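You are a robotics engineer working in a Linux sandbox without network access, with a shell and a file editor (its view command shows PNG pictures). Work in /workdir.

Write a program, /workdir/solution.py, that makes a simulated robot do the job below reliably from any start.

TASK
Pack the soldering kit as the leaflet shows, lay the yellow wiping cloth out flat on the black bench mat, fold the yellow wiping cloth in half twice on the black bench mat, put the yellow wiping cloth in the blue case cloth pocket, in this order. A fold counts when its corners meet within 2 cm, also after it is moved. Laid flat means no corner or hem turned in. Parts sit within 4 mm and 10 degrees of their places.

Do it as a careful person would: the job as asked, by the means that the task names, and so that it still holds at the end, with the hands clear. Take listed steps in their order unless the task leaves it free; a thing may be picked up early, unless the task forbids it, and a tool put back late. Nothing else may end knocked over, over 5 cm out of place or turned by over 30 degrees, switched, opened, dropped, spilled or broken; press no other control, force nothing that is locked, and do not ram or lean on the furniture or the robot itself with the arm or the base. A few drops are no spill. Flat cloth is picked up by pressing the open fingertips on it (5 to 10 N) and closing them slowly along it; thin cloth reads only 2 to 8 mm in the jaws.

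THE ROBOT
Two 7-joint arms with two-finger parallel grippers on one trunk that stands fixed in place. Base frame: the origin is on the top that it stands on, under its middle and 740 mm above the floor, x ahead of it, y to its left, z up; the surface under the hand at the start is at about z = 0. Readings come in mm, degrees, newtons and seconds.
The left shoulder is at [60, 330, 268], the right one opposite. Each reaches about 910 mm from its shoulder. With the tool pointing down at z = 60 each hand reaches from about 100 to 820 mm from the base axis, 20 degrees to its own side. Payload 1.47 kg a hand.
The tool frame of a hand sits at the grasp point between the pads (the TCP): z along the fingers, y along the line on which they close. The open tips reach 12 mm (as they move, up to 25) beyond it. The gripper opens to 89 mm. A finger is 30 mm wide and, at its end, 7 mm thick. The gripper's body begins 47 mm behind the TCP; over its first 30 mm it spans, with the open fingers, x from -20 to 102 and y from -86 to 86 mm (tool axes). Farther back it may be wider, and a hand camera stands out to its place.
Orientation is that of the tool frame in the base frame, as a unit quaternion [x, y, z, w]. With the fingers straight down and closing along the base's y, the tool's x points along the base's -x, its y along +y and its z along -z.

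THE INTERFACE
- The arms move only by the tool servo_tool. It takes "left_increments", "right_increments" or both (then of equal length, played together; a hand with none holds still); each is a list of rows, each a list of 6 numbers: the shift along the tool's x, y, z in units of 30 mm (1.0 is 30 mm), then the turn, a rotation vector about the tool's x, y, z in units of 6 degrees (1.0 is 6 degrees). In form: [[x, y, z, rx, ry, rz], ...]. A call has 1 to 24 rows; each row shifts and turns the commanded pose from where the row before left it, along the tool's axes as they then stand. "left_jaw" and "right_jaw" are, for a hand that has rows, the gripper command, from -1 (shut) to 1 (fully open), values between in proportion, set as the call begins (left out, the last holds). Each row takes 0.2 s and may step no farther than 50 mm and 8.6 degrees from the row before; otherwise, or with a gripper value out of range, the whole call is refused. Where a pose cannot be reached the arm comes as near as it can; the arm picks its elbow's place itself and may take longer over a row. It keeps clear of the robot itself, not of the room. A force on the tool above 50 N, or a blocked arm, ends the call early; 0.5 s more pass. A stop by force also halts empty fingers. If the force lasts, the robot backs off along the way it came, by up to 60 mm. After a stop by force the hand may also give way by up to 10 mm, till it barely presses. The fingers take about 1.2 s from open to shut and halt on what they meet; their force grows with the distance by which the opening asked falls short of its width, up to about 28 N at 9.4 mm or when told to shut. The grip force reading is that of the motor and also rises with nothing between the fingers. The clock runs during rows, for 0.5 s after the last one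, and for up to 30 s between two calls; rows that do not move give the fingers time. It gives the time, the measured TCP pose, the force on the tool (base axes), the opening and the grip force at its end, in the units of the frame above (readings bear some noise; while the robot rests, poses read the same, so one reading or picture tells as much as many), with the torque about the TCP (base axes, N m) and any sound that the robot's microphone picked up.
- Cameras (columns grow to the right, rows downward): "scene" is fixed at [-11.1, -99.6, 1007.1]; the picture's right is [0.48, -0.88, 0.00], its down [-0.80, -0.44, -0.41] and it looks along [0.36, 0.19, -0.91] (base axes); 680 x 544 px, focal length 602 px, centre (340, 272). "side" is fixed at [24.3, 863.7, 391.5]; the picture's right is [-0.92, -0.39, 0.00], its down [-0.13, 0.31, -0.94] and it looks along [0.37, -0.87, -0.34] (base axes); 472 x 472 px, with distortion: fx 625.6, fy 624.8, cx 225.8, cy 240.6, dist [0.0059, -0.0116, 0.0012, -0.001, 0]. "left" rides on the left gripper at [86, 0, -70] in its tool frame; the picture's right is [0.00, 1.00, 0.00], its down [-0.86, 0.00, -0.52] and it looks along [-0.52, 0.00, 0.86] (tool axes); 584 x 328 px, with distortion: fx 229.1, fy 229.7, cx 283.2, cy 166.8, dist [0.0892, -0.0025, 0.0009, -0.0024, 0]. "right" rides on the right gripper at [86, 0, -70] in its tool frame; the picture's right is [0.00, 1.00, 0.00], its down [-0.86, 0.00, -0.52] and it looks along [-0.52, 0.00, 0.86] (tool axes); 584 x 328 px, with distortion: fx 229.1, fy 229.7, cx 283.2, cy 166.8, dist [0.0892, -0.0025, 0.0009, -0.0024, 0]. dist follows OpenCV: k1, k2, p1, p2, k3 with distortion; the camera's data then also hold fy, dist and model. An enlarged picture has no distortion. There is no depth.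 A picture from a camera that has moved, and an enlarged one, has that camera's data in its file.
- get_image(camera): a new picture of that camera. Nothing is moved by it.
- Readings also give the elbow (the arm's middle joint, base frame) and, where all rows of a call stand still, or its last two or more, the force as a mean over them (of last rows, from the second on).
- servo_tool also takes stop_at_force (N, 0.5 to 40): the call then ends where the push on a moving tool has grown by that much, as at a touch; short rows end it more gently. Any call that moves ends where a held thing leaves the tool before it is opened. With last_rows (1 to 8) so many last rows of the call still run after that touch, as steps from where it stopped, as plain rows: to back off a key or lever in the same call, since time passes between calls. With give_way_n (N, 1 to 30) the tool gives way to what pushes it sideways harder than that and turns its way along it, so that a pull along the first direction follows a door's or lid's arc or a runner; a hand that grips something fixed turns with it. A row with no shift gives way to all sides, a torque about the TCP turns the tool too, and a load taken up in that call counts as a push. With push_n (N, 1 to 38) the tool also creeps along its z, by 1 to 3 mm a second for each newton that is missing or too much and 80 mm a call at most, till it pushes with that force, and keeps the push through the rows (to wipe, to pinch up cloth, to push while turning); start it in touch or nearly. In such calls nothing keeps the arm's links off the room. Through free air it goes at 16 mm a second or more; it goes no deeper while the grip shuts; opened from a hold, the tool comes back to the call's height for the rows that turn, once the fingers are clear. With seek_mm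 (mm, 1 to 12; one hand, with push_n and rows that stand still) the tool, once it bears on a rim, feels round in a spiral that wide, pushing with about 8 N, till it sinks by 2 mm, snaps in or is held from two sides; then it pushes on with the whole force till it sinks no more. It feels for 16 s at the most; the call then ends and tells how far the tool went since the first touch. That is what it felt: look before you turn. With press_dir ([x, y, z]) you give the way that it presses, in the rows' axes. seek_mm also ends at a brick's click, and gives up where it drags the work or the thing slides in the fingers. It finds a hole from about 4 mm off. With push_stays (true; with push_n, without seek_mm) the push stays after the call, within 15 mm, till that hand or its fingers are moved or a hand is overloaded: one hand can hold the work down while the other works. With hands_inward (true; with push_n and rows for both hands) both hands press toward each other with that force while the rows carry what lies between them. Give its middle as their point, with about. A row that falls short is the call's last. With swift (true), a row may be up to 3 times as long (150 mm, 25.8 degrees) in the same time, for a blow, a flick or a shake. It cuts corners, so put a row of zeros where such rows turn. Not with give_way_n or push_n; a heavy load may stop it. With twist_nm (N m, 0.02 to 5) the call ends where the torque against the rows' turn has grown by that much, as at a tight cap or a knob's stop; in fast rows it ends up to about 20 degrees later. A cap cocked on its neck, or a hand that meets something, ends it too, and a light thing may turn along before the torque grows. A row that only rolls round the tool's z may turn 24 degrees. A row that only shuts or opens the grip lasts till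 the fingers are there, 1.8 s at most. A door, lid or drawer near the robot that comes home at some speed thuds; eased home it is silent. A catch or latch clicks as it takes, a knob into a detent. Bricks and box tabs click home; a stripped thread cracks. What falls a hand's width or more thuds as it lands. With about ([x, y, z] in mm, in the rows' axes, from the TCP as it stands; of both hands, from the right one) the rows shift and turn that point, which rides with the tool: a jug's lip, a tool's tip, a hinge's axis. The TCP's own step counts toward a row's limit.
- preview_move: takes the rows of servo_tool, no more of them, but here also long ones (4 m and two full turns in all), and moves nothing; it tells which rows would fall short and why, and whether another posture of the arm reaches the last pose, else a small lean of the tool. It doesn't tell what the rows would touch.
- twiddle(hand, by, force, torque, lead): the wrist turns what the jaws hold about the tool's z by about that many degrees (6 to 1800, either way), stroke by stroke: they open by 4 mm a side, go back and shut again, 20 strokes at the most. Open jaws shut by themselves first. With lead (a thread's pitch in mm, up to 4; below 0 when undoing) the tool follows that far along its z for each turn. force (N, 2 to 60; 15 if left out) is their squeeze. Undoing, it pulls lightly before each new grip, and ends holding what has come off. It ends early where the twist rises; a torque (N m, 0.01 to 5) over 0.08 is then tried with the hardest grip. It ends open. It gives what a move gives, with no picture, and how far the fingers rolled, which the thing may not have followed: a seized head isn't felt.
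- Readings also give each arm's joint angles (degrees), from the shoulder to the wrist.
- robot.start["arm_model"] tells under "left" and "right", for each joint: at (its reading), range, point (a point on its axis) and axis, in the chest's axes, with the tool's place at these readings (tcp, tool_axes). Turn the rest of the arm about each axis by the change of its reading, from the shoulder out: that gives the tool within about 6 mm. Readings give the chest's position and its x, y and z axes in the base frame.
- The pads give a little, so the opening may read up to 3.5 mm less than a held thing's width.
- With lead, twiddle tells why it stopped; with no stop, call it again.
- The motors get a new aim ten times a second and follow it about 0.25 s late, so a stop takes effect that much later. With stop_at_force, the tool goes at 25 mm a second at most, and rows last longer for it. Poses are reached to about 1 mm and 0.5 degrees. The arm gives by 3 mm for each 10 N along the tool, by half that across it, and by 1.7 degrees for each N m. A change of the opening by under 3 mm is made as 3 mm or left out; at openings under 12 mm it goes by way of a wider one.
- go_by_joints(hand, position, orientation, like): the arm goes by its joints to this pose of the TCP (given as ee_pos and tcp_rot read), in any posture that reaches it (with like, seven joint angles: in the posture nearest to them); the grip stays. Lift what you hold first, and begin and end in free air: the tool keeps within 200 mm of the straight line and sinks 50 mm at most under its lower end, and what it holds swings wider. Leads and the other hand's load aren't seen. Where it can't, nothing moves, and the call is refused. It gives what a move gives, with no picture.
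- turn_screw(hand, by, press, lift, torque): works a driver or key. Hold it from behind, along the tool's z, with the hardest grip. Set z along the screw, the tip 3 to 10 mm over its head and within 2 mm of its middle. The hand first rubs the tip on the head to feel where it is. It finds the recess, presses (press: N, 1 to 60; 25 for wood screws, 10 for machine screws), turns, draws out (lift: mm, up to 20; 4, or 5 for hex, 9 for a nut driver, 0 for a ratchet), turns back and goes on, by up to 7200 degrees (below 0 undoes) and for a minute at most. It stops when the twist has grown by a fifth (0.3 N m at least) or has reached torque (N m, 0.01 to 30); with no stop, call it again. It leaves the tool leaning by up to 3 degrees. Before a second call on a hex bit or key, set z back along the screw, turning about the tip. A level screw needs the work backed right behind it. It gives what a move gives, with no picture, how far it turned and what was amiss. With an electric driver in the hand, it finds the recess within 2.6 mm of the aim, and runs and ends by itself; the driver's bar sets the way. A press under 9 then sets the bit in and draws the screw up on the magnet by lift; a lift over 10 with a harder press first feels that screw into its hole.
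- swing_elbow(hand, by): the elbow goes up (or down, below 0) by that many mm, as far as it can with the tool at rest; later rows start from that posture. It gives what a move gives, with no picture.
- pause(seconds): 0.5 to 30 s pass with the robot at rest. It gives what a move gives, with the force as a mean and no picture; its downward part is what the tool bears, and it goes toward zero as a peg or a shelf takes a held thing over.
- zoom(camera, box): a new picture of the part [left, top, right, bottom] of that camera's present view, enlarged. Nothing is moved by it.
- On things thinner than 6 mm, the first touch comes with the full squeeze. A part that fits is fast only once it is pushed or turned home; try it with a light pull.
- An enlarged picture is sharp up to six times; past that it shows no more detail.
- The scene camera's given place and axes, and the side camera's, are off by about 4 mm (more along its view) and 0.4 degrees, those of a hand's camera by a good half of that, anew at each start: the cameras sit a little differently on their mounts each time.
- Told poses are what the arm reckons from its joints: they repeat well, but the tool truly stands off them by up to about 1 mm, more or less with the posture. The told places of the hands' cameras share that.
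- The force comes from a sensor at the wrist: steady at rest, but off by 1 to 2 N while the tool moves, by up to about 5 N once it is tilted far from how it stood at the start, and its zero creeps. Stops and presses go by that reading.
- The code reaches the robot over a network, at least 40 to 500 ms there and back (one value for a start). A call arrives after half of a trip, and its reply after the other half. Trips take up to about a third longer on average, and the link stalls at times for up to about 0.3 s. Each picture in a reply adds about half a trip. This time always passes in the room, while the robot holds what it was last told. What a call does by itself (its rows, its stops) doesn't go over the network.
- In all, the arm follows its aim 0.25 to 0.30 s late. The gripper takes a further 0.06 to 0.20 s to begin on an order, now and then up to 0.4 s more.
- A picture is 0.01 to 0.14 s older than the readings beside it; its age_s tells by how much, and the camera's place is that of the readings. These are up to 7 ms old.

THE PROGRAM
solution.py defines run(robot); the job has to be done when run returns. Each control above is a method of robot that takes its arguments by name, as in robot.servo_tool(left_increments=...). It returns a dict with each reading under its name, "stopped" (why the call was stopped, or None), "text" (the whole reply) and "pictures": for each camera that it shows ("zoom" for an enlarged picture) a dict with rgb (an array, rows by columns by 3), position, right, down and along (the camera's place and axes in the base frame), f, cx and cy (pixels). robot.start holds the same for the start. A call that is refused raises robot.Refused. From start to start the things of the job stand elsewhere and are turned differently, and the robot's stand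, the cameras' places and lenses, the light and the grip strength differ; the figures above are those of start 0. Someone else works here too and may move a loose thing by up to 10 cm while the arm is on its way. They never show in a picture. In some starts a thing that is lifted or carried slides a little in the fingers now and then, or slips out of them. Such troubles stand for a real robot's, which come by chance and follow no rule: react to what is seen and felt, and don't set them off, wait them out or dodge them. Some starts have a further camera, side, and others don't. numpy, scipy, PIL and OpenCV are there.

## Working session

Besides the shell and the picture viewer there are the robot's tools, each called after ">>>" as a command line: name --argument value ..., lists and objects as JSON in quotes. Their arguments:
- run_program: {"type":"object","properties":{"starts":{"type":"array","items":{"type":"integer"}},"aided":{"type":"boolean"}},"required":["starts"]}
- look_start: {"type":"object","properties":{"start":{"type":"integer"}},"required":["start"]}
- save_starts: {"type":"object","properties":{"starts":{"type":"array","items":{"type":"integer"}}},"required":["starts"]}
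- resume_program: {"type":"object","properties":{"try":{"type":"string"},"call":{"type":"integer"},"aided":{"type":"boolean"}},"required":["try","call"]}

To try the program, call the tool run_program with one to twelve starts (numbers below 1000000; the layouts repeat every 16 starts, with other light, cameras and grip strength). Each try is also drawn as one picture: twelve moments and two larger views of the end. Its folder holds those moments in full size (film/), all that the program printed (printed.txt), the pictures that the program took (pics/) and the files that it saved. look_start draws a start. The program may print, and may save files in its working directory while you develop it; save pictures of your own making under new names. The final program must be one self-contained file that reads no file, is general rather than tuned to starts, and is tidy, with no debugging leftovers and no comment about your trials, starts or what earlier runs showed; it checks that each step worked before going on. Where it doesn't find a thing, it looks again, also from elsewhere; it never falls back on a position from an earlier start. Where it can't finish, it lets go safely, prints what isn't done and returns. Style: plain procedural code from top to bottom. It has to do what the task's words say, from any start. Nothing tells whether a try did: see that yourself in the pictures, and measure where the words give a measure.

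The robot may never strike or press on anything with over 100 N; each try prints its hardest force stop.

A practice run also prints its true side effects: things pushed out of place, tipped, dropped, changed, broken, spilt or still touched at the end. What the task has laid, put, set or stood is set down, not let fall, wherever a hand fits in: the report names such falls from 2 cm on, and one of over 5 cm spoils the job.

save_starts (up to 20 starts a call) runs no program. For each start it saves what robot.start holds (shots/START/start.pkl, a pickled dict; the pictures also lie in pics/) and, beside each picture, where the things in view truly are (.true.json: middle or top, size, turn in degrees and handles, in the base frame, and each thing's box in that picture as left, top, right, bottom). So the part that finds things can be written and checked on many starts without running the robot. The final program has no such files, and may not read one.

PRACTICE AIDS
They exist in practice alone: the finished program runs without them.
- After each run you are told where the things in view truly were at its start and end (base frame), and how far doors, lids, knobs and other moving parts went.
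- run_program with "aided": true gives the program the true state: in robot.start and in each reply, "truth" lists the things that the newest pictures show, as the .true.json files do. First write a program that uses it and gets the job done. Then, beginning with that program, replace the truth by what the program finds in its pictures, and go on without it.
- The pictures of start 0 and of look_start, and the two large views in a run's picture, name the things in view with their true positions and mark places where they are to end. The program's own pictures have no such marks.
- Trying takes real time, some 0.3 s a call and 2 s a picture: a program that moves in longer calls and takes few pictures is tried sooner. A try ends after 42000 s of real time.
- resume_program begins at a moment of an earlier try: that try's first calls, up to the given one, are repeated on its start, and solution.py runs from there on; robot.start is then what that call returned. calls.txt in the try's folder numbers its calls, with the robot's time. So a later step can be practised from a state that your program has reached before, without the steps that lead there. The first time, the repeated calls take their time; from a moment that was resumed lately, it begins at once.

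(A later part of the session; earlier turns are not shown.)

```bash
cd /workdir; cat src/g_cloth.py
```

```text
# ---------------------------------------------------------------- seeing the cloth

# Places on the cloth are (x, y) in the mat's frame.
CLOTH_DEPTH, CLOTH_WIDTH = 275, 335
PRESSED_LAYER = .75
FINGERS_PUSH = 8
NEAR_LEFT, NEAR_RIGHT, FAR_RIGHT, FAR_LEFT = range(4)
CORNER_SIGNS = np.array([[-1, 1], [-1, -1], [1, -1], [1, 1]])
POCKET_X = (HIGH_FOAM_X[1], CASE_HALF[0] - CASE_WALL)


def off_mat(job, places, height):
    """Places in the mat's frame, as points of the base frame."""
    places = np.asarray(places, float)
    return apply(job['mat'], np.concatenate([places, np.full(places.shape[:-1] + (1,), height)], -1))


def cloth_rim(job, view):
    """The rim of the largest patch that has the hue of the yellow on the mat and in the case, or None."""
    near, right = -MAT_HALF[0] - 60, -2 * MAT_HALF[1]
    x, y = np.mgrid[near:-near, right:MAT_HALF[1] + 2 * CASE_HALF[1] + 60]
    pixels = project(view, off_mat(job, np.dstack([x, y]), 4))
    yellow = (sample(mask(view, 'yellow'), pixels) > .5) & in_view(view, pixels)
    hue, likely = sample(cv2.cvtColor(view['rgb'], cv2.COLOR_RGB2HSV)[..., 0], pixels), yellow & (y > -MAT_HALF[1])
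    if likely.sum() < 3000:
        return None
    plan = (yellow & (np.abs(hue - np.median(hue[likely])) < 5.5)).astype(np.uint8)
    for operation in (cv2.MORPH_CLOSE, cv2.MORPH_OPEN):
        plan = cv2.morphologyEx(plan, operation, np.ones((5, 5)))
    rim = max(cv2.findContours(plan, cv2.RETR_EXTERNAL, cv2.CHAIN_APPROX_NONE)[0], key=cv2.contourArea, default=None)
    return None if rim is None or cv2.contourArea(rim) < 10000 else rim[:, 0, ::-1] + [near, right * 1.0]


def look_at_cloth(job):
    """The cloth's rim as seen from above, with the hands out of the way."""
    park(job)
    rim = cloth_rim(job, take(job, 'scene'))
    if rim is not None:
        rim = cloth_rim(job, take(job, 'scene', off_mat(job, np.r_[rim - 25, rim + 25], 5)))
    for view in lookouts(job) if rim is None else ():
        rim = cloth_rim(job, view)
        if rim is not None:
            break
    if rim is None:
        raise Unfinished('the cloth was not found')
    log('cloth', corners_of(rim).astype(int).tolist(), '%.3f' % share_of(rim), truth_cloth(job))
    return rim


def corners_of(rim):
    return rim[(rim @ CORNER_SIGNS.T).argmax(0)]


def side_length(rim, first, second):
    corners = corners_of(rim)
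    return np.linalg.norm(corners[first] - corners[second])


def share_of(rim):
    """The area within the rim, as a share of the whole cloth's."""
    return cv2.contourArea(rim.astype(np.float32)) / (CLOTH_DEPTH * CLOTH_WIDTH)


def hem_at(rim, first, second, inset):
    """The place on the side between two corners that lies inset from the first, and the way into the cloth there."""
    start, end = (rim @ CORNER_SIGNS.T).argmax(0)[[first, second]]
    ring, end = np.roll(rim, -start, 0), (end - start) % len(rim)
    side = ring[:end + 1] if end < len(rim) / 2 else np.r_[ring[:1], ring[:end - 1:-1]]
    near = side[np.argsort(np.abs(np.linalg.norm(side - side[0], axis=1) - inset))[:28]]
    place = near.mean(0)
    inward = np.linalg.svd(near - place)[2][1]
    return place, inward * np.sign(inward @ (rim.mean(0) - place))


def middle_of(rim, first, second, along):
    """The place along a folded side that begins at the first corner, and the way into the cloth square to that side."""
    corners = corners_of(rim)
    place = hem_at(rim, first, second, along)[0]
    inward = unit(corners[second] - corners[first]) @ [[0, 1], [-1, 0]]
    return place, inward * np.sign(inward @ (rim.mean(0) - place))


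def are_corners_out(rim):
    """Whether the rim has four square corners; one that is turned in shows as blunt."""
    tips = (rim @ CORNER_SIGNS.T).argmax(0)
    before, after = (unit(rim[(tips + steps) % len(rim)] - rim[tips]) for steps in (-25, 25))
    log('  corners', np.degrees(np.arccos((before * after).sum(1))))
    return ((before * after).sum(1) > math.cos(math.radians(118))).all()


def is_on_mat(rim):
    return (np.abs(rim) < np.add(MAT_HALF, 3)).all()


# ---------------------------------------------------------------- handling the cloth

INWARD = {'left': 90, 'right': -90}
HANDS_APART = 245


def tips_at(job, hand, place, height, yaw, width=0, slant=(0, 0)):
    """The stance with the fingertips' middle over a place and their lowest point at a height.

    The wrist leans by the slant along x and y, and also away from its own shoulder if it is close to that.
    """
    place = off_mat(job, place, height)
    x, y = stretch(hand, place)
    ahead = math.degrees(math.asin(np.clip((math.sqrt(max(0, 245 ** 2 - y * y)) - x) / WRIST, 0, .7)))
    lean = Rotation.from_rotvec([-slant[1], slant[0] + ahead, 0], degrees=True).as_matrix()
    rotation = job['mat'][:3, :3] @ lean @ turn('z', yaw) @ DOWN
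    place[2] += FINGER_HALF * abs(rotation[2, 0]) + (width / 2 + 7) * abs(rotation[2, 1])
    return stance_of(frame(place - rotation[:, 2] * tip_reach(width), rotation), hand)


def yaw_along(way, near):
    """The yaw, near a given one, at which the fingers close along a way."""
    return (math.degrees(math.atan2(-way[0], way[1])) - near + 90) % 180 - 90 + near


def sweep(job, legs, **options):
    """Takes the hands through legs, each a number of rows and their stances. Returns whether they got through."""
    paths = {hand: [stance(job, hand)] for hand in legs[0][1]}
    for rows, goals in legs:
        spans = [np.abs(goals[hand] - path[-1]) for hand, path in paths.items()]
        rows = max(rows, *(math.ceil(max(np.linalg.norm(span[:3]) / 45, span[3:].sum() / 7.5)) for span in spans))
        for hand, path in paths.items():
            path += list(np.linspace(path[-1], goals[hand], rows + 1)[1:])
    through = not follow(job, {hand: path[1:] for hand, path in paths.items()}, **options) and arrived(job, legs[-1][1])
    if not through:
        log('  OFF', job['reading']['stopped'], {hand: stance(job, hand) - goal for hand, goal in legs[-1][1].items()})
    return through


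def is_clear_of_case(job, goal, width):
    return gap(pose_of(goal), hand_boxes(width), apply(job['case'], case_surface())) > 6.5


def come_over(job, goals, width):
    """Brings the hands from above to these stances. Returns whether they got there."""
    if not all(is_clear_of_case(job, goal + 8 * UP, width) for goal in goals.values()):
        log('  TOO NEAR the case')
        return False
    set_jaws(job, goals, width)
    for lift, speed in ((150, 220), (25, 220), (0, 100)):
        lifted = {hand: raised(hand, goal, lift) for hand, goal in goals.items()}
        if move(job, lifted, speed) or not arrived(job, lifted, 5 + lift / 8):
            log('  OFF', lift, job['reading']['stopped'], {hand: stance(job, hand) - goal for hand, goal in lifted.items()})
            return False
    return True


def release(job, goals, width):
    """Opens the fingers on the way to these stances and lifts them off the cloth."""
    sweep(job, [(3, goals), (1, goals)], **jaws(goals, width))
    lift_off(job, goals)


def lay_hem(job, hand, place, way, yaw, floor, width, stroke, lean=0, low=14):
    """Lowers a pinched hem at a place, opens with the rear finger staying there and strokes the hem out along a way."""
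    def at(ahead, height, opened=width, lean=0):
        return {hand: tips_at(job, hand, place + ahead * way, floor + height, yaw, opened, lean * way)}
    ahead = width / 2 - 2
    stroke = next((each for each in range(stroke, 0, -2) if is_clear_of_case(job, at(ahead + each, 14)[hand], width)), 0)
    log('  stroke', stroke)
    sweep(job, [(3, at(0, 15, 0, lean))])
    for opened, share in ((18, .67), (30, .33)) if lean else ():
        sweep(job, [(2, at(opened / 2 - 2, 11, opened, share * lean))], **jaws([hand], opened))
    sweep(job, [(3, at(ahead, 12)), (1, at(ahead, 12))], **jaws([hand], width))
    if stroke > 20:
        sweep(job, [(6, at(ahead + 20, 14)), (3, at(ahead + 30, low)), (5, at(ahead + stroke, low))])
    elif stroke:
        sweep(job, [(6, at(ahead + stroke, 14))])
    lift_off(job, [hand])


def iron(job, pin, way, widths, push=7):
    """Pins the cloth with one finger and strokes it out along a way with the other, by opening the hand."""
    height, rise, notes = MAT_TOP + 2, 0, []

    def at(width, lift=0):
        slant = math.degrees(math.atan(rise / (max(width, 8) + 7)))
        return tips_at(job, 'right', pin + width / 2 * way, height + lift, yaw_along(way, 0), width, slant * way)
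    aim = at(0, 12)
    if come_over(job, {'right': aim}, 0):
        free = job['reading']
        for width in (0, 0, *widths):
            goal = at(width)
            rows = rows_through(np.linspace(aim, goal, 2 if width else 3))
            job['reading'], aim = job['robot'].servo_tool(right_increments=rows, **jaws(['right'], width)), goal
            if job['reading']['stopped']:
                notes.append(job['reading']['stopped'][:40])
                if 'left the tool' not in job['reading']['stopped']:
                    break
            inner, outer = finger_loads(job, 'right', free, -way)
            notes.append('%.0f:%.0f/%.0f' % (opening(job, 'right'), inner, outer))
            height += .25 * np.clip(inner + outer - push, -8, 8)
            rise += .1 * np.clip(inner - outer - 1, -8, 8) * (width > 10)
        log('  ironing', ' '.join(notes), height, rise)
    move(job, {'right': stance(job, 'right') + 60 * UP})


def let_cloth_go(job, hands):
    """Breaks off a step: lowers what the hands still hold onto the mat and opens them."""
    if any(1.2 < opening(job, hand) < 15 and stance(job, hand)[2] > 70 for hand in hands):
        move(job, {hand: stance(job, hand) + (60 - stance(job, hand)[2]) * UP for hand in hands}, stop_at_force=6)
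    move(job, {hand: stance(job, hand) + 4 * UP for hand in hands})
    set_jaws(job, hands, 55)
    lift_off(job, hands)


def better_hand(job, place):
    return min(HANDS, key=lambda hand: abs(np.linalg.norm(stretch(hand, off_mat(job, place, 0))) - 450))


def drag(job, place, way, height=8):
    """Presses on the cloth with the shut fingers of the better placed hand and draws it along."""
    hand = better_hand(job, place)
    yaw = 0 if place[0] > 0 else 180 * SIDE[hand]
    if come_over(job, {hand: tips_at(job, hand, place, height, yaw)}, 0):
        hold_still(job, [hand], 4, push_n=5)
        step = np.r_[job['mat'][:3, :2] @ way, 0, 0, 0] / 10
        stopped = follow(job, {hand: stance(job, hand) + np.outer(range(1, 11), step)}, push_n=5)
        log('  drag', hand, way, stopped)
    lift_off(job, [hand])


def empty_hands(job, hands):
    """Tightens slack pinches. Returns the hands that hold no cloth."""
    slack = [hand for hand in hands if job['reading'][hand + '_grasp_force'] < 12]
    if slack:
        set_jaws(job, slack, max(opening(job, hand) for hand in slack) + 4)
        set_jaws(job, slack, 0)
    log('  shut', len(slack), [(opening(job, hand), job['reading'][hand + '_grasp_force']) for hand in hands])
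    return [hand for hand in hands if opening(job, hand) < 1.2]


def lift_pinch(job, hands):
    """Lifts the pinches a little. Returns whether each hand holds cloth."""
    move(job, {hand: stance(job, hand) + 14 * UP for hand in hands}, 60)
    log('  pinched', 0, [(opening(job, hand), job['reading'][hand + '_grasp_force']) for hand in hands])
    return all(opening(job, hand) > 1.2 for hand in hands)


def finger_loads(job, hand, free, inward):
    """How hard the inner and the outer finger press down, against a reading taken in free air."""
    rotation, width = tool(job, hand)[:3, :3], opening(job, hand)
    force, torque = (np.subtract(job['reading'][hand + key], free[hand + key]) @ rotation for key in ('_force', '_ft_torque'))
    excess = -(1000 * torque[0] + tip_reach(width) * force[1]) / (width / 2 + 3.5) * np.sign(rotation[:2, 1] @ inward)
    return (excess - force[2]) / 2, (-excess - force[2]) / 2


def gather(job, spots, yaws, wide, layers, push):
    """Each hand presses its open fingers on the cloth and shuts them along it. Returns the hands that hold nothing.

    A spot is the place between the fingers and the way to the inner one. At a hem, that finger stands higher by
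    some layers and stays where it is. The fingers close in steps. After each, the hand's height and lean are set
    so that both go on pressing alike, unless the mat's edge lies between them.
    """
    heights, rises, level = {}, {}, {}
    for hand, (place, inward) in spots.items():
        inner, outer = (np.abs(place + np.outer([wide / 2, -wide / 2 - 2], inward)) < MAT_HALF).all(1)
        heights[hand], level[hand] = MAT_TOP * inner - 2 + (not layers), inner == outer
        rises[hand] = (PRESSED_LAYER * layers + .4) * (level[hand] and layers > 0)

    def stances(width, lift=0):
        shift = (wide - max(width, 6)) / 2 * (layers > 0 or V['pinned'])
        return {hand: tips_at(job, hand, place + shift * inward, heights[hand] + lift, yaw_along(inward, yaws[hand]),
                              width, -math.degrees(math.atan(rises[hand] / (max(width, 8) + 7))) * inward)
                for hand, (place, inward) in spots.items()}
    aims = stances(wide, 6 + layers)
    if not come_over(job, aims, wide):
        return list(spots)
    free, notes = job['reading'], []
    for width in (wide, wide, *np.linspace(wide, 12, round(wide / 8)), 0):
        goals, count = stances(width), 2 if width in (wide, 0) else 1
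        rows = {hand + '_increments': rows_through(np.linspace(aims[hand], goals[hand], count + 1)) for hand in spots}
        job['reading'], aims = job['robot'].servo_tool(**rows, **jaws(spots, width)), goals
        if 'left the tool' not in (job['reading']['stopped'] or 'left the tool'):
            log('  STOP in pinch', width, notes, job['reading']['stopped'][:70])
            if width > 20:
                return list(spots)
            aims = {hand: stance(job, hand) for hand in spots}
            heights = {hand: height + 2 for hand, height in heights.items()}
            continue
        for hand, (_, inward) in spots.items():
            inner, outer = finger_loads(job, hand, free, inward)
            notes.append('%.0f:%.0f/%.0f%s' % (opening(job, hand), inner, outer, '!' * bool(job['reading']['stopped'])))
            if layers == 0 and width == 0: log('    face', hand, stance(job, hand)[:2] - job['mat'][:2, 3], truth_cloth(job, hand))
            heights[hand] += .25 * np.clip(inner + outer - (push if width > 15 or not V['soft'] else min(push, FINGERS_PUSH - 2 * (layers == 0))), -8, 8)
            rises[hand] += .1 * np.clip(inner - outer, -8, 8) * (width > 20 and level[hand])
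    log('  loads', ' '.join(notes), np.array(list(rises.values())))
    return empty_hands(job, spots)


def pinch_hems(job, hems, yaws, layers, reach, push=FINGERS_PUSH):
    """Each hand pins the cloth a reach from a hem with one finger and gathers it with the other. Returns whether all hold it."""
    wide = reach + 5.5 + .5 * layers
    spots = {hand: (place + (reach - wide / 2) * inward, inward) for hand, (place, inward) in hems.items()}
    return not gather(job, spots, yaws, wide, layers, push) and lift_pinch(job, hems)


def pinch_face(job, places, way, width):
    """With both fingers on the cloth, each hand gathers a crease along a way. Returns whether all hold it."""
    hands = list(places)
    for push in (V['push'], 18, 20):
        hands = gather(job, {hand: (places[hand], way) for hand in hands}, INWARD, width, 0, push)
        if not hands:
            return lift_pinch(job, places)
        move(job, {hand: stance(job, hand) + 30 * UP for hand in hands}, 100)
    return False


def pair_at(job, half, x, y, height, width=0):
    """Both hands' stances, half a span to either side of a place."""
    return {hand: tips_at(job, hand, (x, y + SIDE[hand] * half), height, INWARD[hand], width) for hand in HANDS}


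# ---------------------------------------------------------------- laying out, folding and stowing the cloth

def spread_far_hem(job, rim):
    """Draws the far left corner out till the far hem has its whole length."""
    for along, inset in ((21, 4), (18, 0), (21, -3), (30, 1), (16, 9)):
        lack = CLOTH_WIDTH - side_length(rim, FAR_LEFT, FAR_RIGHT)
        if lack < 12:
            break
        place, inward = hem_at(rim, FAR_LEFT, NEAR_LEFT, along)
        drag(job, place + inset * inward, (-8, min(lack, 130) + 15))
        rim = look_at_cloth(job)
    if side_length(rim, FAR_LEFT, FAR_RIGHT) < 290:
        raise Unfinished('the cloth could not be spread')
    return rim


def hang_and_lay(job, rim, reach):
    """Lifts the cloth by its far hem till it hangs, and lays it down from its near hem on."""
    inset = np.clip((side_length(rim, FAR_LEFT, FAR_RIGHT) - HANDS_APART) / 2, 18, 46)
    hems = {'left': hem_at(rim, FAR_LEFT, FAR_RIGHT, inset), 'right': hem_at(rim, FAR_RIGHT, FAR_LEFT, inset)}
    left, right = (hems[hand][0] for hand in HANDS)
    at = functools.partial(pair_at, job, np.linalg.norm(left - right) / 2 - 1)
    start, y = (left[1] + right[1]) / 2, -3
    hang, end, width = CLOTH_DEPTH + 8 - reach, 150 - reach, 39 + reach / 2
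    if (pinch_hems(job, hems, INWARD, 1, reach)
            and sweep(job, [(4, at(end - 47, start, 110)), (7, at(-12, start, hang + 35)), (6, at(-42, y, hang + 35)),
                            (5, at(-144, y, hang + 25)), (2, at(-144, y, hang + 20))])
            and sweep(job, [(2, at(-134, y, hang - 3)), (12, at(end - 55, y, 50)), (5, at(end, y, 20))])):
        release(job, at(end + 8 + (reach - 35) * 2 / 3, y, 20, width), width)
    else:
        let_cloth_go(job, HANDS)


def smooth_out(job, rim):
    """Draws corners outward till no side of the cloth falls short. Returns the new rim."""
    sides = ((NEAR_RIGHT, NEAR_LEFT, CLOTH_WIDTH - 6), (FAR_LEFT, FAR_RIGHT, CLOTH_WIDTH - 6),
             (NEAR_LEFT, FAR_LEFT, CLOTH_DEPTH - 4), (NEAR_RIGHT, FAR_RIGHT, CLOTH_DEPTH - 4))
    tries = dict.fromkeys(sides, 0)
    for _ in range(4):
        lacks = {side: side[2] - side_length(rim, *side[:2]) for side in sides if tries[side] < 2}
        side = max(lacks, key=lacks.get)
        if not 6 < lacks[side] < 70:
            break
        corners, (corner, opposite, _), inset = corners_of(rim), side, (10, 4)[tries[side]]
        way = unit(corners[corner] - corners[opposite])
        inside = -CORNER_SIGNS[corner] * (np.array([22, inset]) if abs(way[1]) > .7 else [inset + 8, 12])
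        if (np.abs(corners[corner] + lacks[side] * way) > np.add(MAT_HALF, 2)).any():
            break
        drag(job, corners[corner] + inside, (lacks[side] + 16) * way)
        rim = look_at_cloth(job)
        tries[side] += 1 + (np.linalg.norm(corners_of(rim)[opposite] - corners[opposite]) > 10)
    return rim


def is_flat(rim):
    sides = np.array([side_length(rim, corner, (corner + 1) % 4) for corner in range(4)])
    whole = share_of(rim) > .95 and (sides > np.tile([CLOTH_WIDTH - 18, CLOTH_DEPTH - 18], 2)).all()
    return are_corners_out(rim) and whole and is_on_mat(rim)


def lay_flat(job):
    """Returns the rim of the cloth that lies flat on the mat."""
    rim = look_at_cloth(job)
    for reach in (V['reach1'], 33):
        hang_and_lay(job, spread_far_hem(job, rim), reach)
        rim = look_at_cloth(job)
        if share_of(rim) > .85:
            rim = smooth_out(job, rim)
        if is_flat(rim):
            return rim
    raise Unfinished('the cloth does not lie flat')


def hang_and_double(job, rim, width):
    """Lifts the cloth by its midline till both halves hang, and lays it down from its hems on."""
    places = {'left': hem_at(rim, NEAR_LEFT, FAR_LEFT, CLOTH_DEPTH / 2 - V['mid'])[0] - (0, 21),
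              'right': hem_at(rim, NEAR_RIGHT, FAR_RIGHT, CLOTH_DEPTH / 2 - V['mid'])[0] + (0, 25)}
    across = places['left'] - places['right']
    at = functools.partial(pair_at, job, np.linalg.norm(across) / 2 - 1)
    hang, y, end, more = (CLOTH_DEPTH - width) / 2, -5 - V['shift'], -5, V['more']
    x = 140 - hang - more
    if (pinch_face(job, places, unit(across) @ [[0, -1], [1, 0]], width)
            and sweep(job, [(8, at(30, y, hang + 25)), (7, at(140, y, hang + 25)), (2, at(140, y, hang + 20))])
            and not log('  hang', truth_cloth(job, 'scene'))
            and sweep(job, [(2, at(127, y, hang - 3)), *[(4, at(90, y, 85)), (2, at(90 - more, y, 82))] * (more > 0),
                            (5 if more else 8, at(x + 18, end, 35)), (4, at(x - 22, end, 12))])):
        release(job, at(x - 37, end, 11, width + 3), width + 3)
    else:
        let_cloth_go(job, HANDS)


def length_of(rim, along):
    """How long the doubled cloth is, at some distance from its far side."""
    return np.linalg.norm(hem_at(rim, FAR_RIGHT, NEAR_RIGHT, along)[0] - hem_at(rim, FAR_LEFT, NEAR_LEFT, along)[0])


def turn_over(job, rim, grip, first_rim):
    """Takes the doubled cloth by its left end, carries that in an arc onto the right end and strokes it down.

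    What the cloth has lost in length since it was first seen lies gathered at that end already.
    """
    along, reach = grip
    start, inward = middle_of(rim, FAR_LEFT, NEAR_LEFT, along)
    gathered = np.clip(length_of(first_rim, along) - length_of(rim, along), 0, 30)
    log('  length', gathered, reach)
    corners = corners_of(rim)
    way = unit(corners[NEAR_RIGHT] - corners[NEAR_LEFT])
    first = start + (reach - 3) * inward
    across = way[::-1] * [1, -1]
    last = corners[FAR_RIGHT] + (along + V['dx']) * across - (41 + gathered - V['beyond']) * way
    yaws = yaw_along(inward, 0), yaw_along(way, 0)

    def at(share):
        place = first + (1 - math.cos(math.pi * share)) / 2 * (last - first)
        height = 17 + 90 * abs(math.sin(math.pi * share)) ** 1.3
        lean = V['lean'] * np.clip((share - .3) / .55, 0, 1)
        return {'right': tips_at(job, 'right', place, height, np.interp(share, (0, 1), yaws), 0, lean * way)}
    if V['pre'] and rim is first_rim:
        iron(job, middle_of(rim, FAR_LEFT, NEAR_LEFT, 20)[0] + 42 * inward, -inward, (13, 22, 31, 42))
        log('  pre', truth_cloth(job, 'right'))
    if not pinch_hems(job, {'right': (start, inward)}, {'right': 0}, 2, reach):
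        let_cloth_go(job, ['right'])
    elif log('  up', truth_cloth(job, 'right')) or not 2.7 < opening(job, 'right') < V['jam']:
        lay_hem(job, 'right', first - 4 * inward, -inward, yaws[0], MAT_TOP, reach + 6, 0)
    elif sweep(job, [(1, at(step / 20)) for step in range(1, 21)]) and not log('  held', last, truth_cloth(job, 'right')):
        lay_hem(job, 'right', last, way, yaws[1], MAT_TOP, min(42, reach + 4), V['stroke'], V['lean'], V['low'])
        log('  laid', truth_cloth(job, 'right'))
        for lane, kind in V['irons']:
            iron(job, last + (lane + 3 - along) * across + 5 * way, way,
                 (13, 22, 31, 42) if kind == 'i' else (13, 22, 30, 22, 15, 22, 31, 42))
            log('  %s%d' % (kind, lane), truth_cloth(job, 'right'))
        lift_off(job, ['right'])
    else:
        let_cloth_go(job, ['right'])


def fold(job, rim, act, grips):
    """Has the cloth folded in half, with one of these grips. Returns its new rim."""
    before = share_of(rim)
    for grip in grips:
        act(job, rim, grip)
        rim = look_at_cloth(job)
        if share_of(rim) < .8 * before:
            break
    sides = [side_length(rim, corner, (corner + 1) % 4) for corner in range(4)]
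    log('FOLDED', np.array(sides))
    if share_of(rim) > .65 * before:
        raise Unfinished('the cloth is not folded')
    return rim


def pocket_frame(job):
    """The middle of the case's pocket, in the mat's frame."""
    return np.linalg.inv(job['mat']) @ job['case'] @ frame((np.mean(POCKET_X), 0, 0))


def draw_into_pocket(job, rim, reach):
    """Takes the folded cloth by its last fold and draws it over the case's wall into the pocket."""
    place, inward = middle_of(rim, NEAR_LEFT, FAR_LEFT, side_length(rim, NEAR_LEFT, FAR_LEFT) / 2 + V['off4'])
    first, pocket = place + (reach - 3) * inward, pocket_frame(job)

    def at(x, y, height):
        return {'left': tips_at(job, 'left', apply(pocket, (x, y, 0))[:2], height, 180 + heading(pocket))}
    x, y, _ = apply(np.linalg.inv(pocket), np.r_[first, 0])
    lane, end = 2 + V['off4'], 76 - reach
    if not pinch_hems(job, {'left': (place, inward)}, {'left': 180}, 4, reach, V['push4']):
        let_cloth_go(job, ['left'])
    elif not 2.9 < opening(job, 'left') < V['jam4']:
        lay_hem(job, 'left', first - 4 * inward, -inward, yaw_along(inward, 180), MAT_TOP, reach + 6, 0)
    elif (sweep(job, [(3, at(x, y + V['lead'], V['H0']))]) and not log('  lifted', truth_cloth(job, 'left'))
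          and sweep(job, [(5, at(lane + 12, y + 120, V['H0'])), (4, at(lane + 6, -160, 62)), (4, at(lane + 6, -100, 62)),
                          (7, at(lane, end - 32, 62)), (4, at(lane, end, 26))]) and not log('  in', truth_cloth(job, 'left'))):
        lay_hem(job, 'left', apply(pocket, (lane, end, 0))[:2], pocket[:2, 1], 180 + heading(pocket), CASE_FLOOR, reach + 2, 10)
    else:
        let_cloth_go(job, ['left'])


def stow(job, rim):
    for reach in (V['reach4'], 40):
        draw_into_pocket(job, rim, reach)
        rim = look_at_cloth(job)
        local = apply(np.linalg.inv(pocket_frame(job)), np.c_[rim, np.zeros(len(rim))])
        if (np.abs(local[:, :2]) < [np.ptp(POCKET_X) / 2 + 16, CASE_HALF[1] + 12]).all():
            log('STOWED')
            return
        if not is_on_mat(rim):
            break
    raise Unfinished('the cloth is not in the pocket')


def fold_and_stow(job):
    survey_mat(job)
    rim = fold(job, lay_flat(job), hang_and_double, (41, 45, 38))
    grips = (V['along2'], V['reach2']), (V['along2'], 38), (V['along2'], 38), (V['along2'] - 8, 36)
    stow(job, fold(job, rim, functools.partial(turn_over, first_rim=rim), grips))
```

```bash
cd /workdir; ls runs | tail -3; ls runs/060* | head -20; cat t72.py; d=$(ls -d runs/060*/*4270*); ls $d | head; grep -n -v "case 0\.\|cannot" $d/log.txt | sed -n '/solder reel/,$p' | cut -c1-210 | head -60
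```

```text
060_start4374
060_start4394
060_start4413
runs/060_start4232:
calls.txt
film
film.png
job.pkl
log.txt
pics
printed.txt
solution.py
spy.txt
truth.txt

runs/060_start4252:
calls.txt
film
film.png
job.pkl
log.txt
pics
printed.txt
# pictures logged at log lines: t72.py RUN start:pattern:nth ...
import sys,glob,os,re,cv2,numpy as np
run=sys.argv[1]; ims=[]
for a in sys.argv[2:]:
    s,pat,nth=a.split(':'); d='runs/%s_start%s'%(run,s)
    L=[l for l in open(d+'/log.txt') if pat in l]
    n=int(re.search(r'#(\d+)',L[int(nth)]).group(1))
    calls=[l for l in open(d+'/spy.txt') if re.match(r'#\d+ (get_image|zoom)',l)]
    k=[int(l.split()[0][1:]) for l in calls].index(n)
    pics=sorted([p for p in glob.glob(d+'/pics/*.png') if not os.path.basename(p).startswith('000')],key=lambda f:int(os.path.basename(f).split('_')[0]))
    im=cv2.imread(pics[k])
    if 'zoom' not in pics[k]: im=im[30:,100:480]
    im=cv2.resize(im,(480,380),interpolation=cv2.INTER_AREA); cv2.putText(im,a,(3,14),0,.5,(255,255,255),1); ims.append(im)
while len(ims)%3: ims.append(0*ims[0])
cv2.imwrite('v/m.png',np.vstack([np.hstack(ims[i:i+3]) for i in range(0,len(ims),3)]))
bak
build.sh
cl.sh
cl2.sh
cl3.sh
cl4.sh
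cl5.sh
col.py
dev.pyls: cannot access 'runs/060*/*4270*': No such file or directory
grep: /log.txt: No such file or directory
```

```bash
cd /workdir; d=$(ls -d runs/060*/*4394*); grep -n -v "case 0\." $d/log.txt | sed -n '/solder reel/,$p' | cut -c1-230 | head -70
```

```text
ls: cannot access 'runs/060*/*4394*': No such file or directory
grep: /log.txt: No such file or directory
```

```bash
cd /workdir; d=runs/060_start4270; grep -v "  case 0\.\|cannot" $d/log.txt | sed -n '/solder reel/,$p' | cut -c1-210 | head -40; ls $d/pics | grep -c png
```

```text
[ 989 315.8 #168] solder reel left 1.6 [298.1 134.7  43.1  15.   -0.    0. ] [251.7 326.3  45.1  15.   -0.    0. ] [97, 97, 97, 73]
[1014 328.6 #175]   before grip False 0.89 [-0.  -0.1  0. ]
[1019 330.4 #177]   gripped 0.85 [-0.8 -0.   0. ] 45.9
[1028 334.1 #179]   OFF stopped in row 5 (left hand): the held thing left the tool; the commanded pose is now the measured one [227.7 165.6  97.2  15.1  -0.4  -0.4] [204.  175.3  97.1  15.    0.    0. ]
[1028 334.1 #179] LOST solder reel 35.7 [227.7 165.6  97.2  15.1  -0.4  -0.4]
[1047 341.2 #184] NO WAY solder reel 0
[1052 341.2 #186] solder reel left 3.7 [256.2 190.8  40.2  27.3  -0.    0. ] [350.9  30.3  40.2  30.   -0.    0. ] [90, 90, 54]
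[1100 357.7 #193]   before grip True 0.53 [-0.2 -0.3  0. ]
[1105 359.1 #194]   not picked None 55.5
[1107 359.1 #196] olive box left 4.7 [214.5 148.6  40.6  -6.1  -0.    0. ] [335.9  30.3  40.6  15.   -0.    0. ] [91, 91, 55]
[1137 368.8 #203]   before grip False 1.0 [-0.3 -0.1  0. ]
[1143 370.4 #205]   gripped 0.86 [-0.1 -0.3  0. ] 31.5
[1180 380.9 #211] NO WAY solder reel 0
[1181 380.9 #213] solder reel left 9.7 [257.2 191.4  38.5  25.6  -0.   -1.7] [260.8 120.2  40.2  30.   -0.    0. ] [78, 78, 54]
[1206 392.4 #220]   before grip True 0.56 [ 0.1 -0.1  0. ]
[1209 393.8 #221]   not picked None 56.1
[1209 393.8 #221] NO WAY solder reel 0
[1211 393.8 #223] solder reel left 13.7 [256.9 191.2  38.5  25.4  -0.   -1.7] [260.8 120.2  40.2  30.   -0.    0. ] [78, 78, 54]
[1229 401.4 #228]   before grip True 0.43 [ 0.  -0.4  0. ]
[1235 402.9 #229]   not picked None 55.5
[1236 402.9 #229] NO WAY solder reel 0
[1259 409.8 #234] solder reel right 12.4 [ 256.5  191.    40.2 -168.8   -0.    -0. ] [ 275.8  120.2   40.2 -105.    -0.    -0. ] [90, 90, 54]
[1315 429.5 #241]   rewinding right [-89.3, 90.8, 150.9, 103.1, -69.0, 148.5, -124.6]
[1331 434.4 #244]   not picked None 55.5
[1331 434.4 #244] NO WAY solder reel 0
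[1337 434.4 #246] solder reel left 13.8 [256.1 190.7  40.2 192.2  -0.   -0. ] [260.8 120.2  40.2 195.   -0.   -0. ] [90, 90, 54]
[1391 454.5 #254]   before grip False 0.39 [-4.2 -3.4  0. ]
[1398 456.1 #255]   not picked None 55.5
[1398 456.1 #255] NO WAY solder reel 0
[1402 456.1 #257] solder reel left 13.2 [258.3 192.8  39.6  96.7  -0.    0. ] [260.8 120.2  39.6 105.   -0.    0. ] [90, 90, 54]
[1427 464.0 #262]   not picked None 60.9
[1427 464.0 #262] NO WAY solder reel 0
[1455 473.3 #267] solder reel right 17.6 [252.  191.1  36.7 -83.1  -3.6   1. ] [ 275.8  120.2   39.6 -195.    -0.     0. ] [102, 102, 54]
[1480 482.4 #271]   not picked None 60.3
[1481 482.4 #271] NO WAY solder reel 0
[1488 482.4 #273] solder reel right 8.6 [ 252.7  187.2   36.3 -247.8    2.    -0. ] [ 275.8  120.2   39.6 -180.    -0.     0. ] [90, 90, 54]
[1507 497.2 #279]   not picked None 60.3
[1508 497.2 #279] NO WAY solder reel 0
[1532 511.8 #283]   rewinding right [69.5, -76.7, -43.0, 106.7, -57.4, 127.8, -135.9]
[1539 513.4 #286] solder reel left 22.5 [253.9 192.2  37.7 187.    0.9   3.4] [290.8 120.2  40.2  75.   -0.    0. ] [90, 90, 54]
75
```

```bash
cd /workdir; d=runs/060_start4394; grep -v "  case 0\." $d/log.txt | sed -n '/solder reel/,$p' | cut -c1-230 | head -40
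```

```text
[1055 342.2 #188] solder reel left 1.6 [289.9 145.8  43.1  15.   -0.    0. ] [253.3 326.1  45.1  14.7  -0.    0. ] [97, 97, 97, 73]
[1092 354.3 #195]   before grip False 0.78 [-0.6 -0.   0. ]
[1097 356.0 #197]   gripped 0.71 [-0.8  0.4  0. ] 45.2
[1117 361.1 #200]   OFF stopped in row 7 (left hand): the held thing left the tool; the commanded pose is now the measured one [248.1 310.   97.4  14.6   0.2  -0.7] [253.3 326.1  97.1  14.7   0.    0. ]
[1117 361.1 #200] LOST solder reel 35.6 [248.1 310.   97.4  14.6   0.2  -0.7]
[1201 391.9 #217]   rewinding right [17.2, -31.1, -44.3, 112.0, -21.3, 91.1, -173.0]
[1256 408.1 #226]    cannot right [[199, 272, 113, -12, -18, 0], [199, 272, 53, -12, -18, 0]] right hand would fall short: row 4, 5 (row 4: the arm would meet the other arm; short by 165.0 mm and 0.0 degrees; no clear posture reac
[1258 408.1 #227]    cannot right [[201, 272, 113, -12, -10, 0], [201, 272, 53, -12, -10, 0]] right hand would fall short: row 3, 4 (row 3: the arm would meet the other arm; short by 146.0 mm and 0.0 degrees; no clear posture reac
[1259 408.1 #228]    cannot left [[199, 272, 113, -12, -18, 0], [199, 272, 53, -12, -18, 0]] left hand would fall short: row 3, 4 (row 3: the arm would meet the robot's body; short by 171.0 mm and 0.0 degrees; no clear posture rea
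[1261 408.1 #229]    cannot left [[201, 272, 113, -12, -10, 0], [201, 272, 53, -12, -10, 0]] left hand would fall short: row 3, 4 (row 3: the arm would meet the robot's body; short by 154.0 mm and 0.0 degrees; no clear posture rea
[1261 408.1 #229] NO WAY solder reel 27
[1263 408.1 #230]    cannot right [[202, 272, 114, -12, 4, 0], [202, 272, 54, -12, 4, 0]] right hand would fall short: row 3, 4 (row 3: the arm would meet the other arm; short by 101.0 mm and 0.0 degrees; no clear posture reaches 
[1265 408.1 #232] solder reel right 1.3 [ 202.5  272.2   54.8 -102.6   -0.    -4.6] [336.6  89.9  40.2 -90.   -0.   -0. ] [91, 91, 91, 54]
[1360 441.6 #247]   rewinding left [13.3, -28.5, -42.5, 111.8, -18.7, 90.5, -175.6]
[1403 454.7 #254]   rewinding right [13.2, -29.6, -42.2, 112.6, -19.4, 90.2, -175.0]
[1441 466.3 #260]   not picked None 55.6
[1446 466.3 #262] olive box left 0.0 [181.5 161.1  40.6  68.2  -0.    0. ] [291.5  75.1  40.6  75.   -0.    0. ] [55, 55, 55]
[1473 478.9 #269]   before grip False 1.0 [-0.1 -0.2  0. ]
[1477 480.6 #271]   gripped 0.74 [0.4 0.2 0. ] 31.7
[1484 483.5 #273]   OFF stopped in row 7 (left hand): the held thing left the tool; the commanded pose is now the measured one [285.5  78.6  55.   74.2   0.3   0.2] [291.5  75.1  54.6  75.    0.    0. ]
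[1484 483.5 #273] LOST olive box 20.3 [285.5  78.6  55.   74.2   0.3   0.2]
[1582 532.7 #298]    cannot right [[199, 272, 113, -12, -18, 0], [199, 272, 53, -12, -18, 0]] right hand would fall short: row 4, 5 (row 4: the arm would meet the other arm; short by 168.0 mm and 0.0 degrees; no clear posture reac
[1583 532.7 #299]    cannot right [[201, 272, 113, -12, -10, 0], [201, 272, 53, -12, -10, 0]] right hand would fall short: row 3, 4 (row 3: the arm would meet the other arm; short by 148.0 mm and 0.0 degrees; no clear posture reac
[1584 532.7 #300]    cannot left [[199, 272, 113, -12, -18, 0], [199, 272, 53, -12, -18, 0]] left hand would fall short: row 3, 4 (row 3: the arm would meet the robot's body; short by 171.0 mm and 0.0 degrees; no clear posture rea
[1585 532.7 #301]    cannot left [[201, 272, 113, -12, -10, 0], [201, 272, 53, -12, -10, 0]] left hand would fall short: row 3, 4 (row 3: the arm would meet the robot's body; short by 149.0 mm and 0.0 degrees; no clear posture rea
[1585 532.7 #301] NO WAY solder reel 22
[1587 532.7 #302]    cannot right [[202, 272, 114, -12, 4, 0], [202, 272, 54, -12, 4, 0]] right hand would fall short: row 3, 4 (row 3: the arm would meet the other arm; short by 106.0 mm and 0.0 degrees; no clear posture reaches 
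[1588 532.7 #304] solder reel right 5.3 [ 202.4  272.    54.8 -102.7   -0.    -4.6] [366.5  74.7  40.2 -90.   -0.   -0. ] [91, 91, 91, 54]
[1620 552.0 #311]   rewinding right [12.9, -29.2, -42.2, 112.8, -18.9, 89.8, -175.4]
[1652 567.4 #320]   rewinding left [15.4, -30.9, -43.6, 112.6, -20.5, 90.8, -173.7]
[1698 590.9 #332]   not picked None 55.6
[1710 596.3 #335]    cannot right [[199, 272, 113, -12, -18, 0], [199, 272, 53, -12, -18, 0]] right hand would fall short: row 4, 5 (row 4: the arm would meet the other arm; short by 169.0 mm and 0.0 degrees; no clear posture reac
[1712 596.3 #336]    cannot right [[201, 272, 113, -12, -10, 0], [201, 272, 53, -12, -10, 0]] right hand would fall short: row 3, 4 (row 3: the arm would meet the other arm; short by 150.0 mm and 0.0 degrees; no clear posture reac
[1713 596.3 #337]    cannot left [[199, 272, 113, -12, -18, 0], [199, 272, 53, -12, -18, 0]] left hand would fall short: row 3, 4 (row 3: the arm would meet the robot's body; short by 174.0 mm and 0.0 degrees; no clear posture rea
[1714 596.3 #338]    cannot left [[201, 272, 113, -12, -10, 0], [201, 272, 53, -12, -10, 0]] left hand would fall short: row 3, 4 (row 3: the arm would meet the robot's body; short by 157.0 mm and 0.0 degrees; no clear posture rea
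[1714 596.3 #338] NO WAY solder reel 22
[1716 596.3 #339]    cannot right [[202, 271, 114, -12, 4, 0], [202, 271, 54, -12, 4, 0]] right hand would fall short: row 3, 4 (row 3: the arm would meet the other arm; short by 107.0 mm and 0.0 degrees; no clear posture reaches 
[1717 596.3 #340]    cannot right [[202, 271, 114, -27, 4, -1], [202, 271, 54, -27, 4, -1]] right hand would fall short: row 3, 4 (row 3: the arm would meet the other arm; short by 111.0 mm and 0.0 degrees; no clear posture reache
[1719 596.3 #342] solder reel right 9.3 [ 202.5  271.9   54.8 -102.6   -0.    -4.6] [366.5  74.7  40.2 -90.   -0.   -0. ] [91, 91, 91, 54]
[1758 616.2 #349]   rewinding right [13.6, -28.4, -42.3, 111.6, -18.8, 90.2, -175.3]
```

```bash
cd /workdir; cat > t73.py <<'E'
# pictures by call number: t73.py RUN start:call ... (first picture at or after the call)
import sys,glob,os,re,cv2,numpy as np
run=sys.argv[1]; ims=[]
for a in sys.argv[2:]:
    s,n=a.split(':'); d='runs/%s_start%s'%(run,s)
    calls=[int(l.split()[0][1:]) for l in open(d+'/spy.txt') if re.match(r'#\d+ (get_image|zoom)',l)]
    k=next(i for i,c in enumerate(calls) if c>=int(n))
    pics=sorted([p for p in glob.glob(d+'/pics/*.png') if not os.path.basename(p).startswith('000')],key=lambda f:int(os.path.basename(f).split('_')[0]))
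    im=cv2.imread(pics[k]); print(a,calls[k],pics[k])
    im=cv2.resize(im,(520,int(520*im.shape[0]/im.shape[1])),interpolation=cv2.INTER_AREA); im=np.vstack([im,np.zeros((420-im.shape[0],520,3),np.uint8)]); cv2.putText(im,a,(3,14),0,.5,(255,255,255),1); ims.append(im)
while len(ims)%3: ims.append(0*ims[0])
cv2.imwrite('v/m.png',np.vstack([np.hstack(ims[i:i+3]) for i in range(0,len(ims),3)]))
E
python3 t73.py 060 4270:183 4270:190 4270:193 4394:203 4394:220 4394:236; grep -n "^#23[2-9]\|^#24[0-3]" runs/060_start4394/spy.txt | cut -c1-330
```

```text
4270:183 183 runs/060_start4270/pics/213_zoom.png
4270:190 190 runs/060_start4270/pics/221_left.png
4270:193 193 runs/060_start4270/pics/224_zoom.png
4394:203 204 runs/060_start4394/pics/236_zoom.png
4394:220 221 runs/060_start4394/pics/254_left.png
4394:236 236 runs/060_start4394/pics/270_right.png
232:#232 preview_move real 0.9 sim 408.1 {'right_increments': 10} every row is in reach
233:#233 servo_tool real 2.7 sim 410.1 {'right_increments': 1, 'right_jaw': 0.2584269662921348} time: 410.1 | left_ee_pos: [329.4, 590.5, 369.2] | left_tcp_rot: [-0.262, 0.965, -0.002, -0.002] | left_force: [0.1, 0.0, 0.3] | left_mean force: [0.15, 0.01, 0.23] | left_ft_torque: [0.02, 0.02, 0.0] | left_opening: 35.6 | left_grasp
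234:#234 servo_tool real 15.0 sim 415.5 {'right_increments': 24} time: 415.5 | left_ee_pos: [329.3, 590.5, 369.2] | left_tcp_rot: [-0.262, 0.965, -0.002, -0.002] | left_force: [0.2, 0.1, 0.3] | left_ft_torque: [0.0, 0.03, -0.01] | left_opening: 35.6 | left_grasp_force: 0.0 | left_joint angles: [20.1, -32.2, -46.1, 111.9, -22.5, 
235:#235 servo_tool real 6.9 sim 417.9 {'right_increments': 9} time: 417.9 | left_ee_pos: [329.4, 590.5, 369.1] | left_tcp_rot: [-0.262, 0.965, -0.002, -0.002] | left_force: [0.0, 0.0, 0.1] | left_ft_torque: [0.01, 0.0, 0.0] | left_opening: 35.6 | left_grasp_force: 0.1 | left_joint angles: [20.1, -32.2, -46.1, 111.9, -22.5, 91.9
236:#236 get_image real 1.1 sim 417.9 {'camera': 'right'} 
237:#237 servo_tool real 9.3 sim 421.0 {'right_increments': 6} time: 421.0 | left_ee_pos: [329.4, 590.5, 369.1] | left_tcp_rot: [-0.262, 0.965, -0.002, -0.002] | left_force: [0.1, 0.1, 0.2] | left_ft_torque: [0.0, 0.01, 0.0] | left_opening: 35.6 | left_grasp_force: 0.0 | left_joint angles: [20.1, -32.2, -46.1, 111.9, -22.5, 91.9
238:#238 servo_tool real 3.6 sim 422.7 {'right_increments': 5} time: 422.7 | left_ee_pos: [329.5, 590.4, 369.2] | left_tcp_rot: [-0.261, 0.965, -0.002, -0.002] | left_force: [0.2, 0.0, 0.1] | left_ft_torque: [0.01, 0.03, 0.0] | left_opening: 35.6 | left_grasp_force: 0.2 | left_joint angles: [20.1, -32.2, -46.1, 111.8, -22.5, 91.
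239:#239 servo_tool real 9.3 sim 427.5 {'right_increments': 21} time: 427.5 | left_ee_pos: [329.4, 590.5, 369.1] | left_tcp_rot: [-0.262, 0.965, -0.002, -0.002] | left_force: [0.0, 0.0, 0.2] | left_ft_torque: [0.02, 0.0, 0.0] | left_opening: 35.6 | left_grasp_force: 0.1 | left_joint angles: [20.1, -32.2, -46.1, 111.8, -22.5, 91.
240:#240 zoom real 1.4 sim 427.5 {'camera': 'scene', 'box': [0, 80, 461, 450]} 
241:#241 zoom real 1.4 sim 427.5 {'camera': 'scene', 'box': [198, 160, 545, 438]} 
242:#242 servo_tool real 13.1 sim 433.0 {'left_increments': 17} time: 433.0 | left_ee_pos: [248.8, -3.8, 368.2] | left_tcp_rot: [-0.706, 0.708, 0.003, 0.001] | left_force: [0.0, 0.3, 0.1] | left_ft_torque: [-0.03, 0.01, 0.0] | left_opening: 35.6 | left_grasp_force: 0.0 | left_joint angles: [6.5, -25.5, 41.4, 111.2, 16.5, 88.9, -
243:#243 servo_tool real 6.1 sim 434.9 {'left_increments': 6} time: 434.9 | left_ee_pos: [251.7, -3.9, 229.3] | left_tcp_rot: [-0.706, 0.708, -0.002, 0.001] | left_force: [-0.1, 0.3, 0.6] | left_ft_torque: [-0.04, -0.02, -0.01] | left_opening: 35.6 | left_grasp_force: 0.0 | left_joint angles: [7.1, -25.0, 47.4, 132.8, 19.9, 65.8
```

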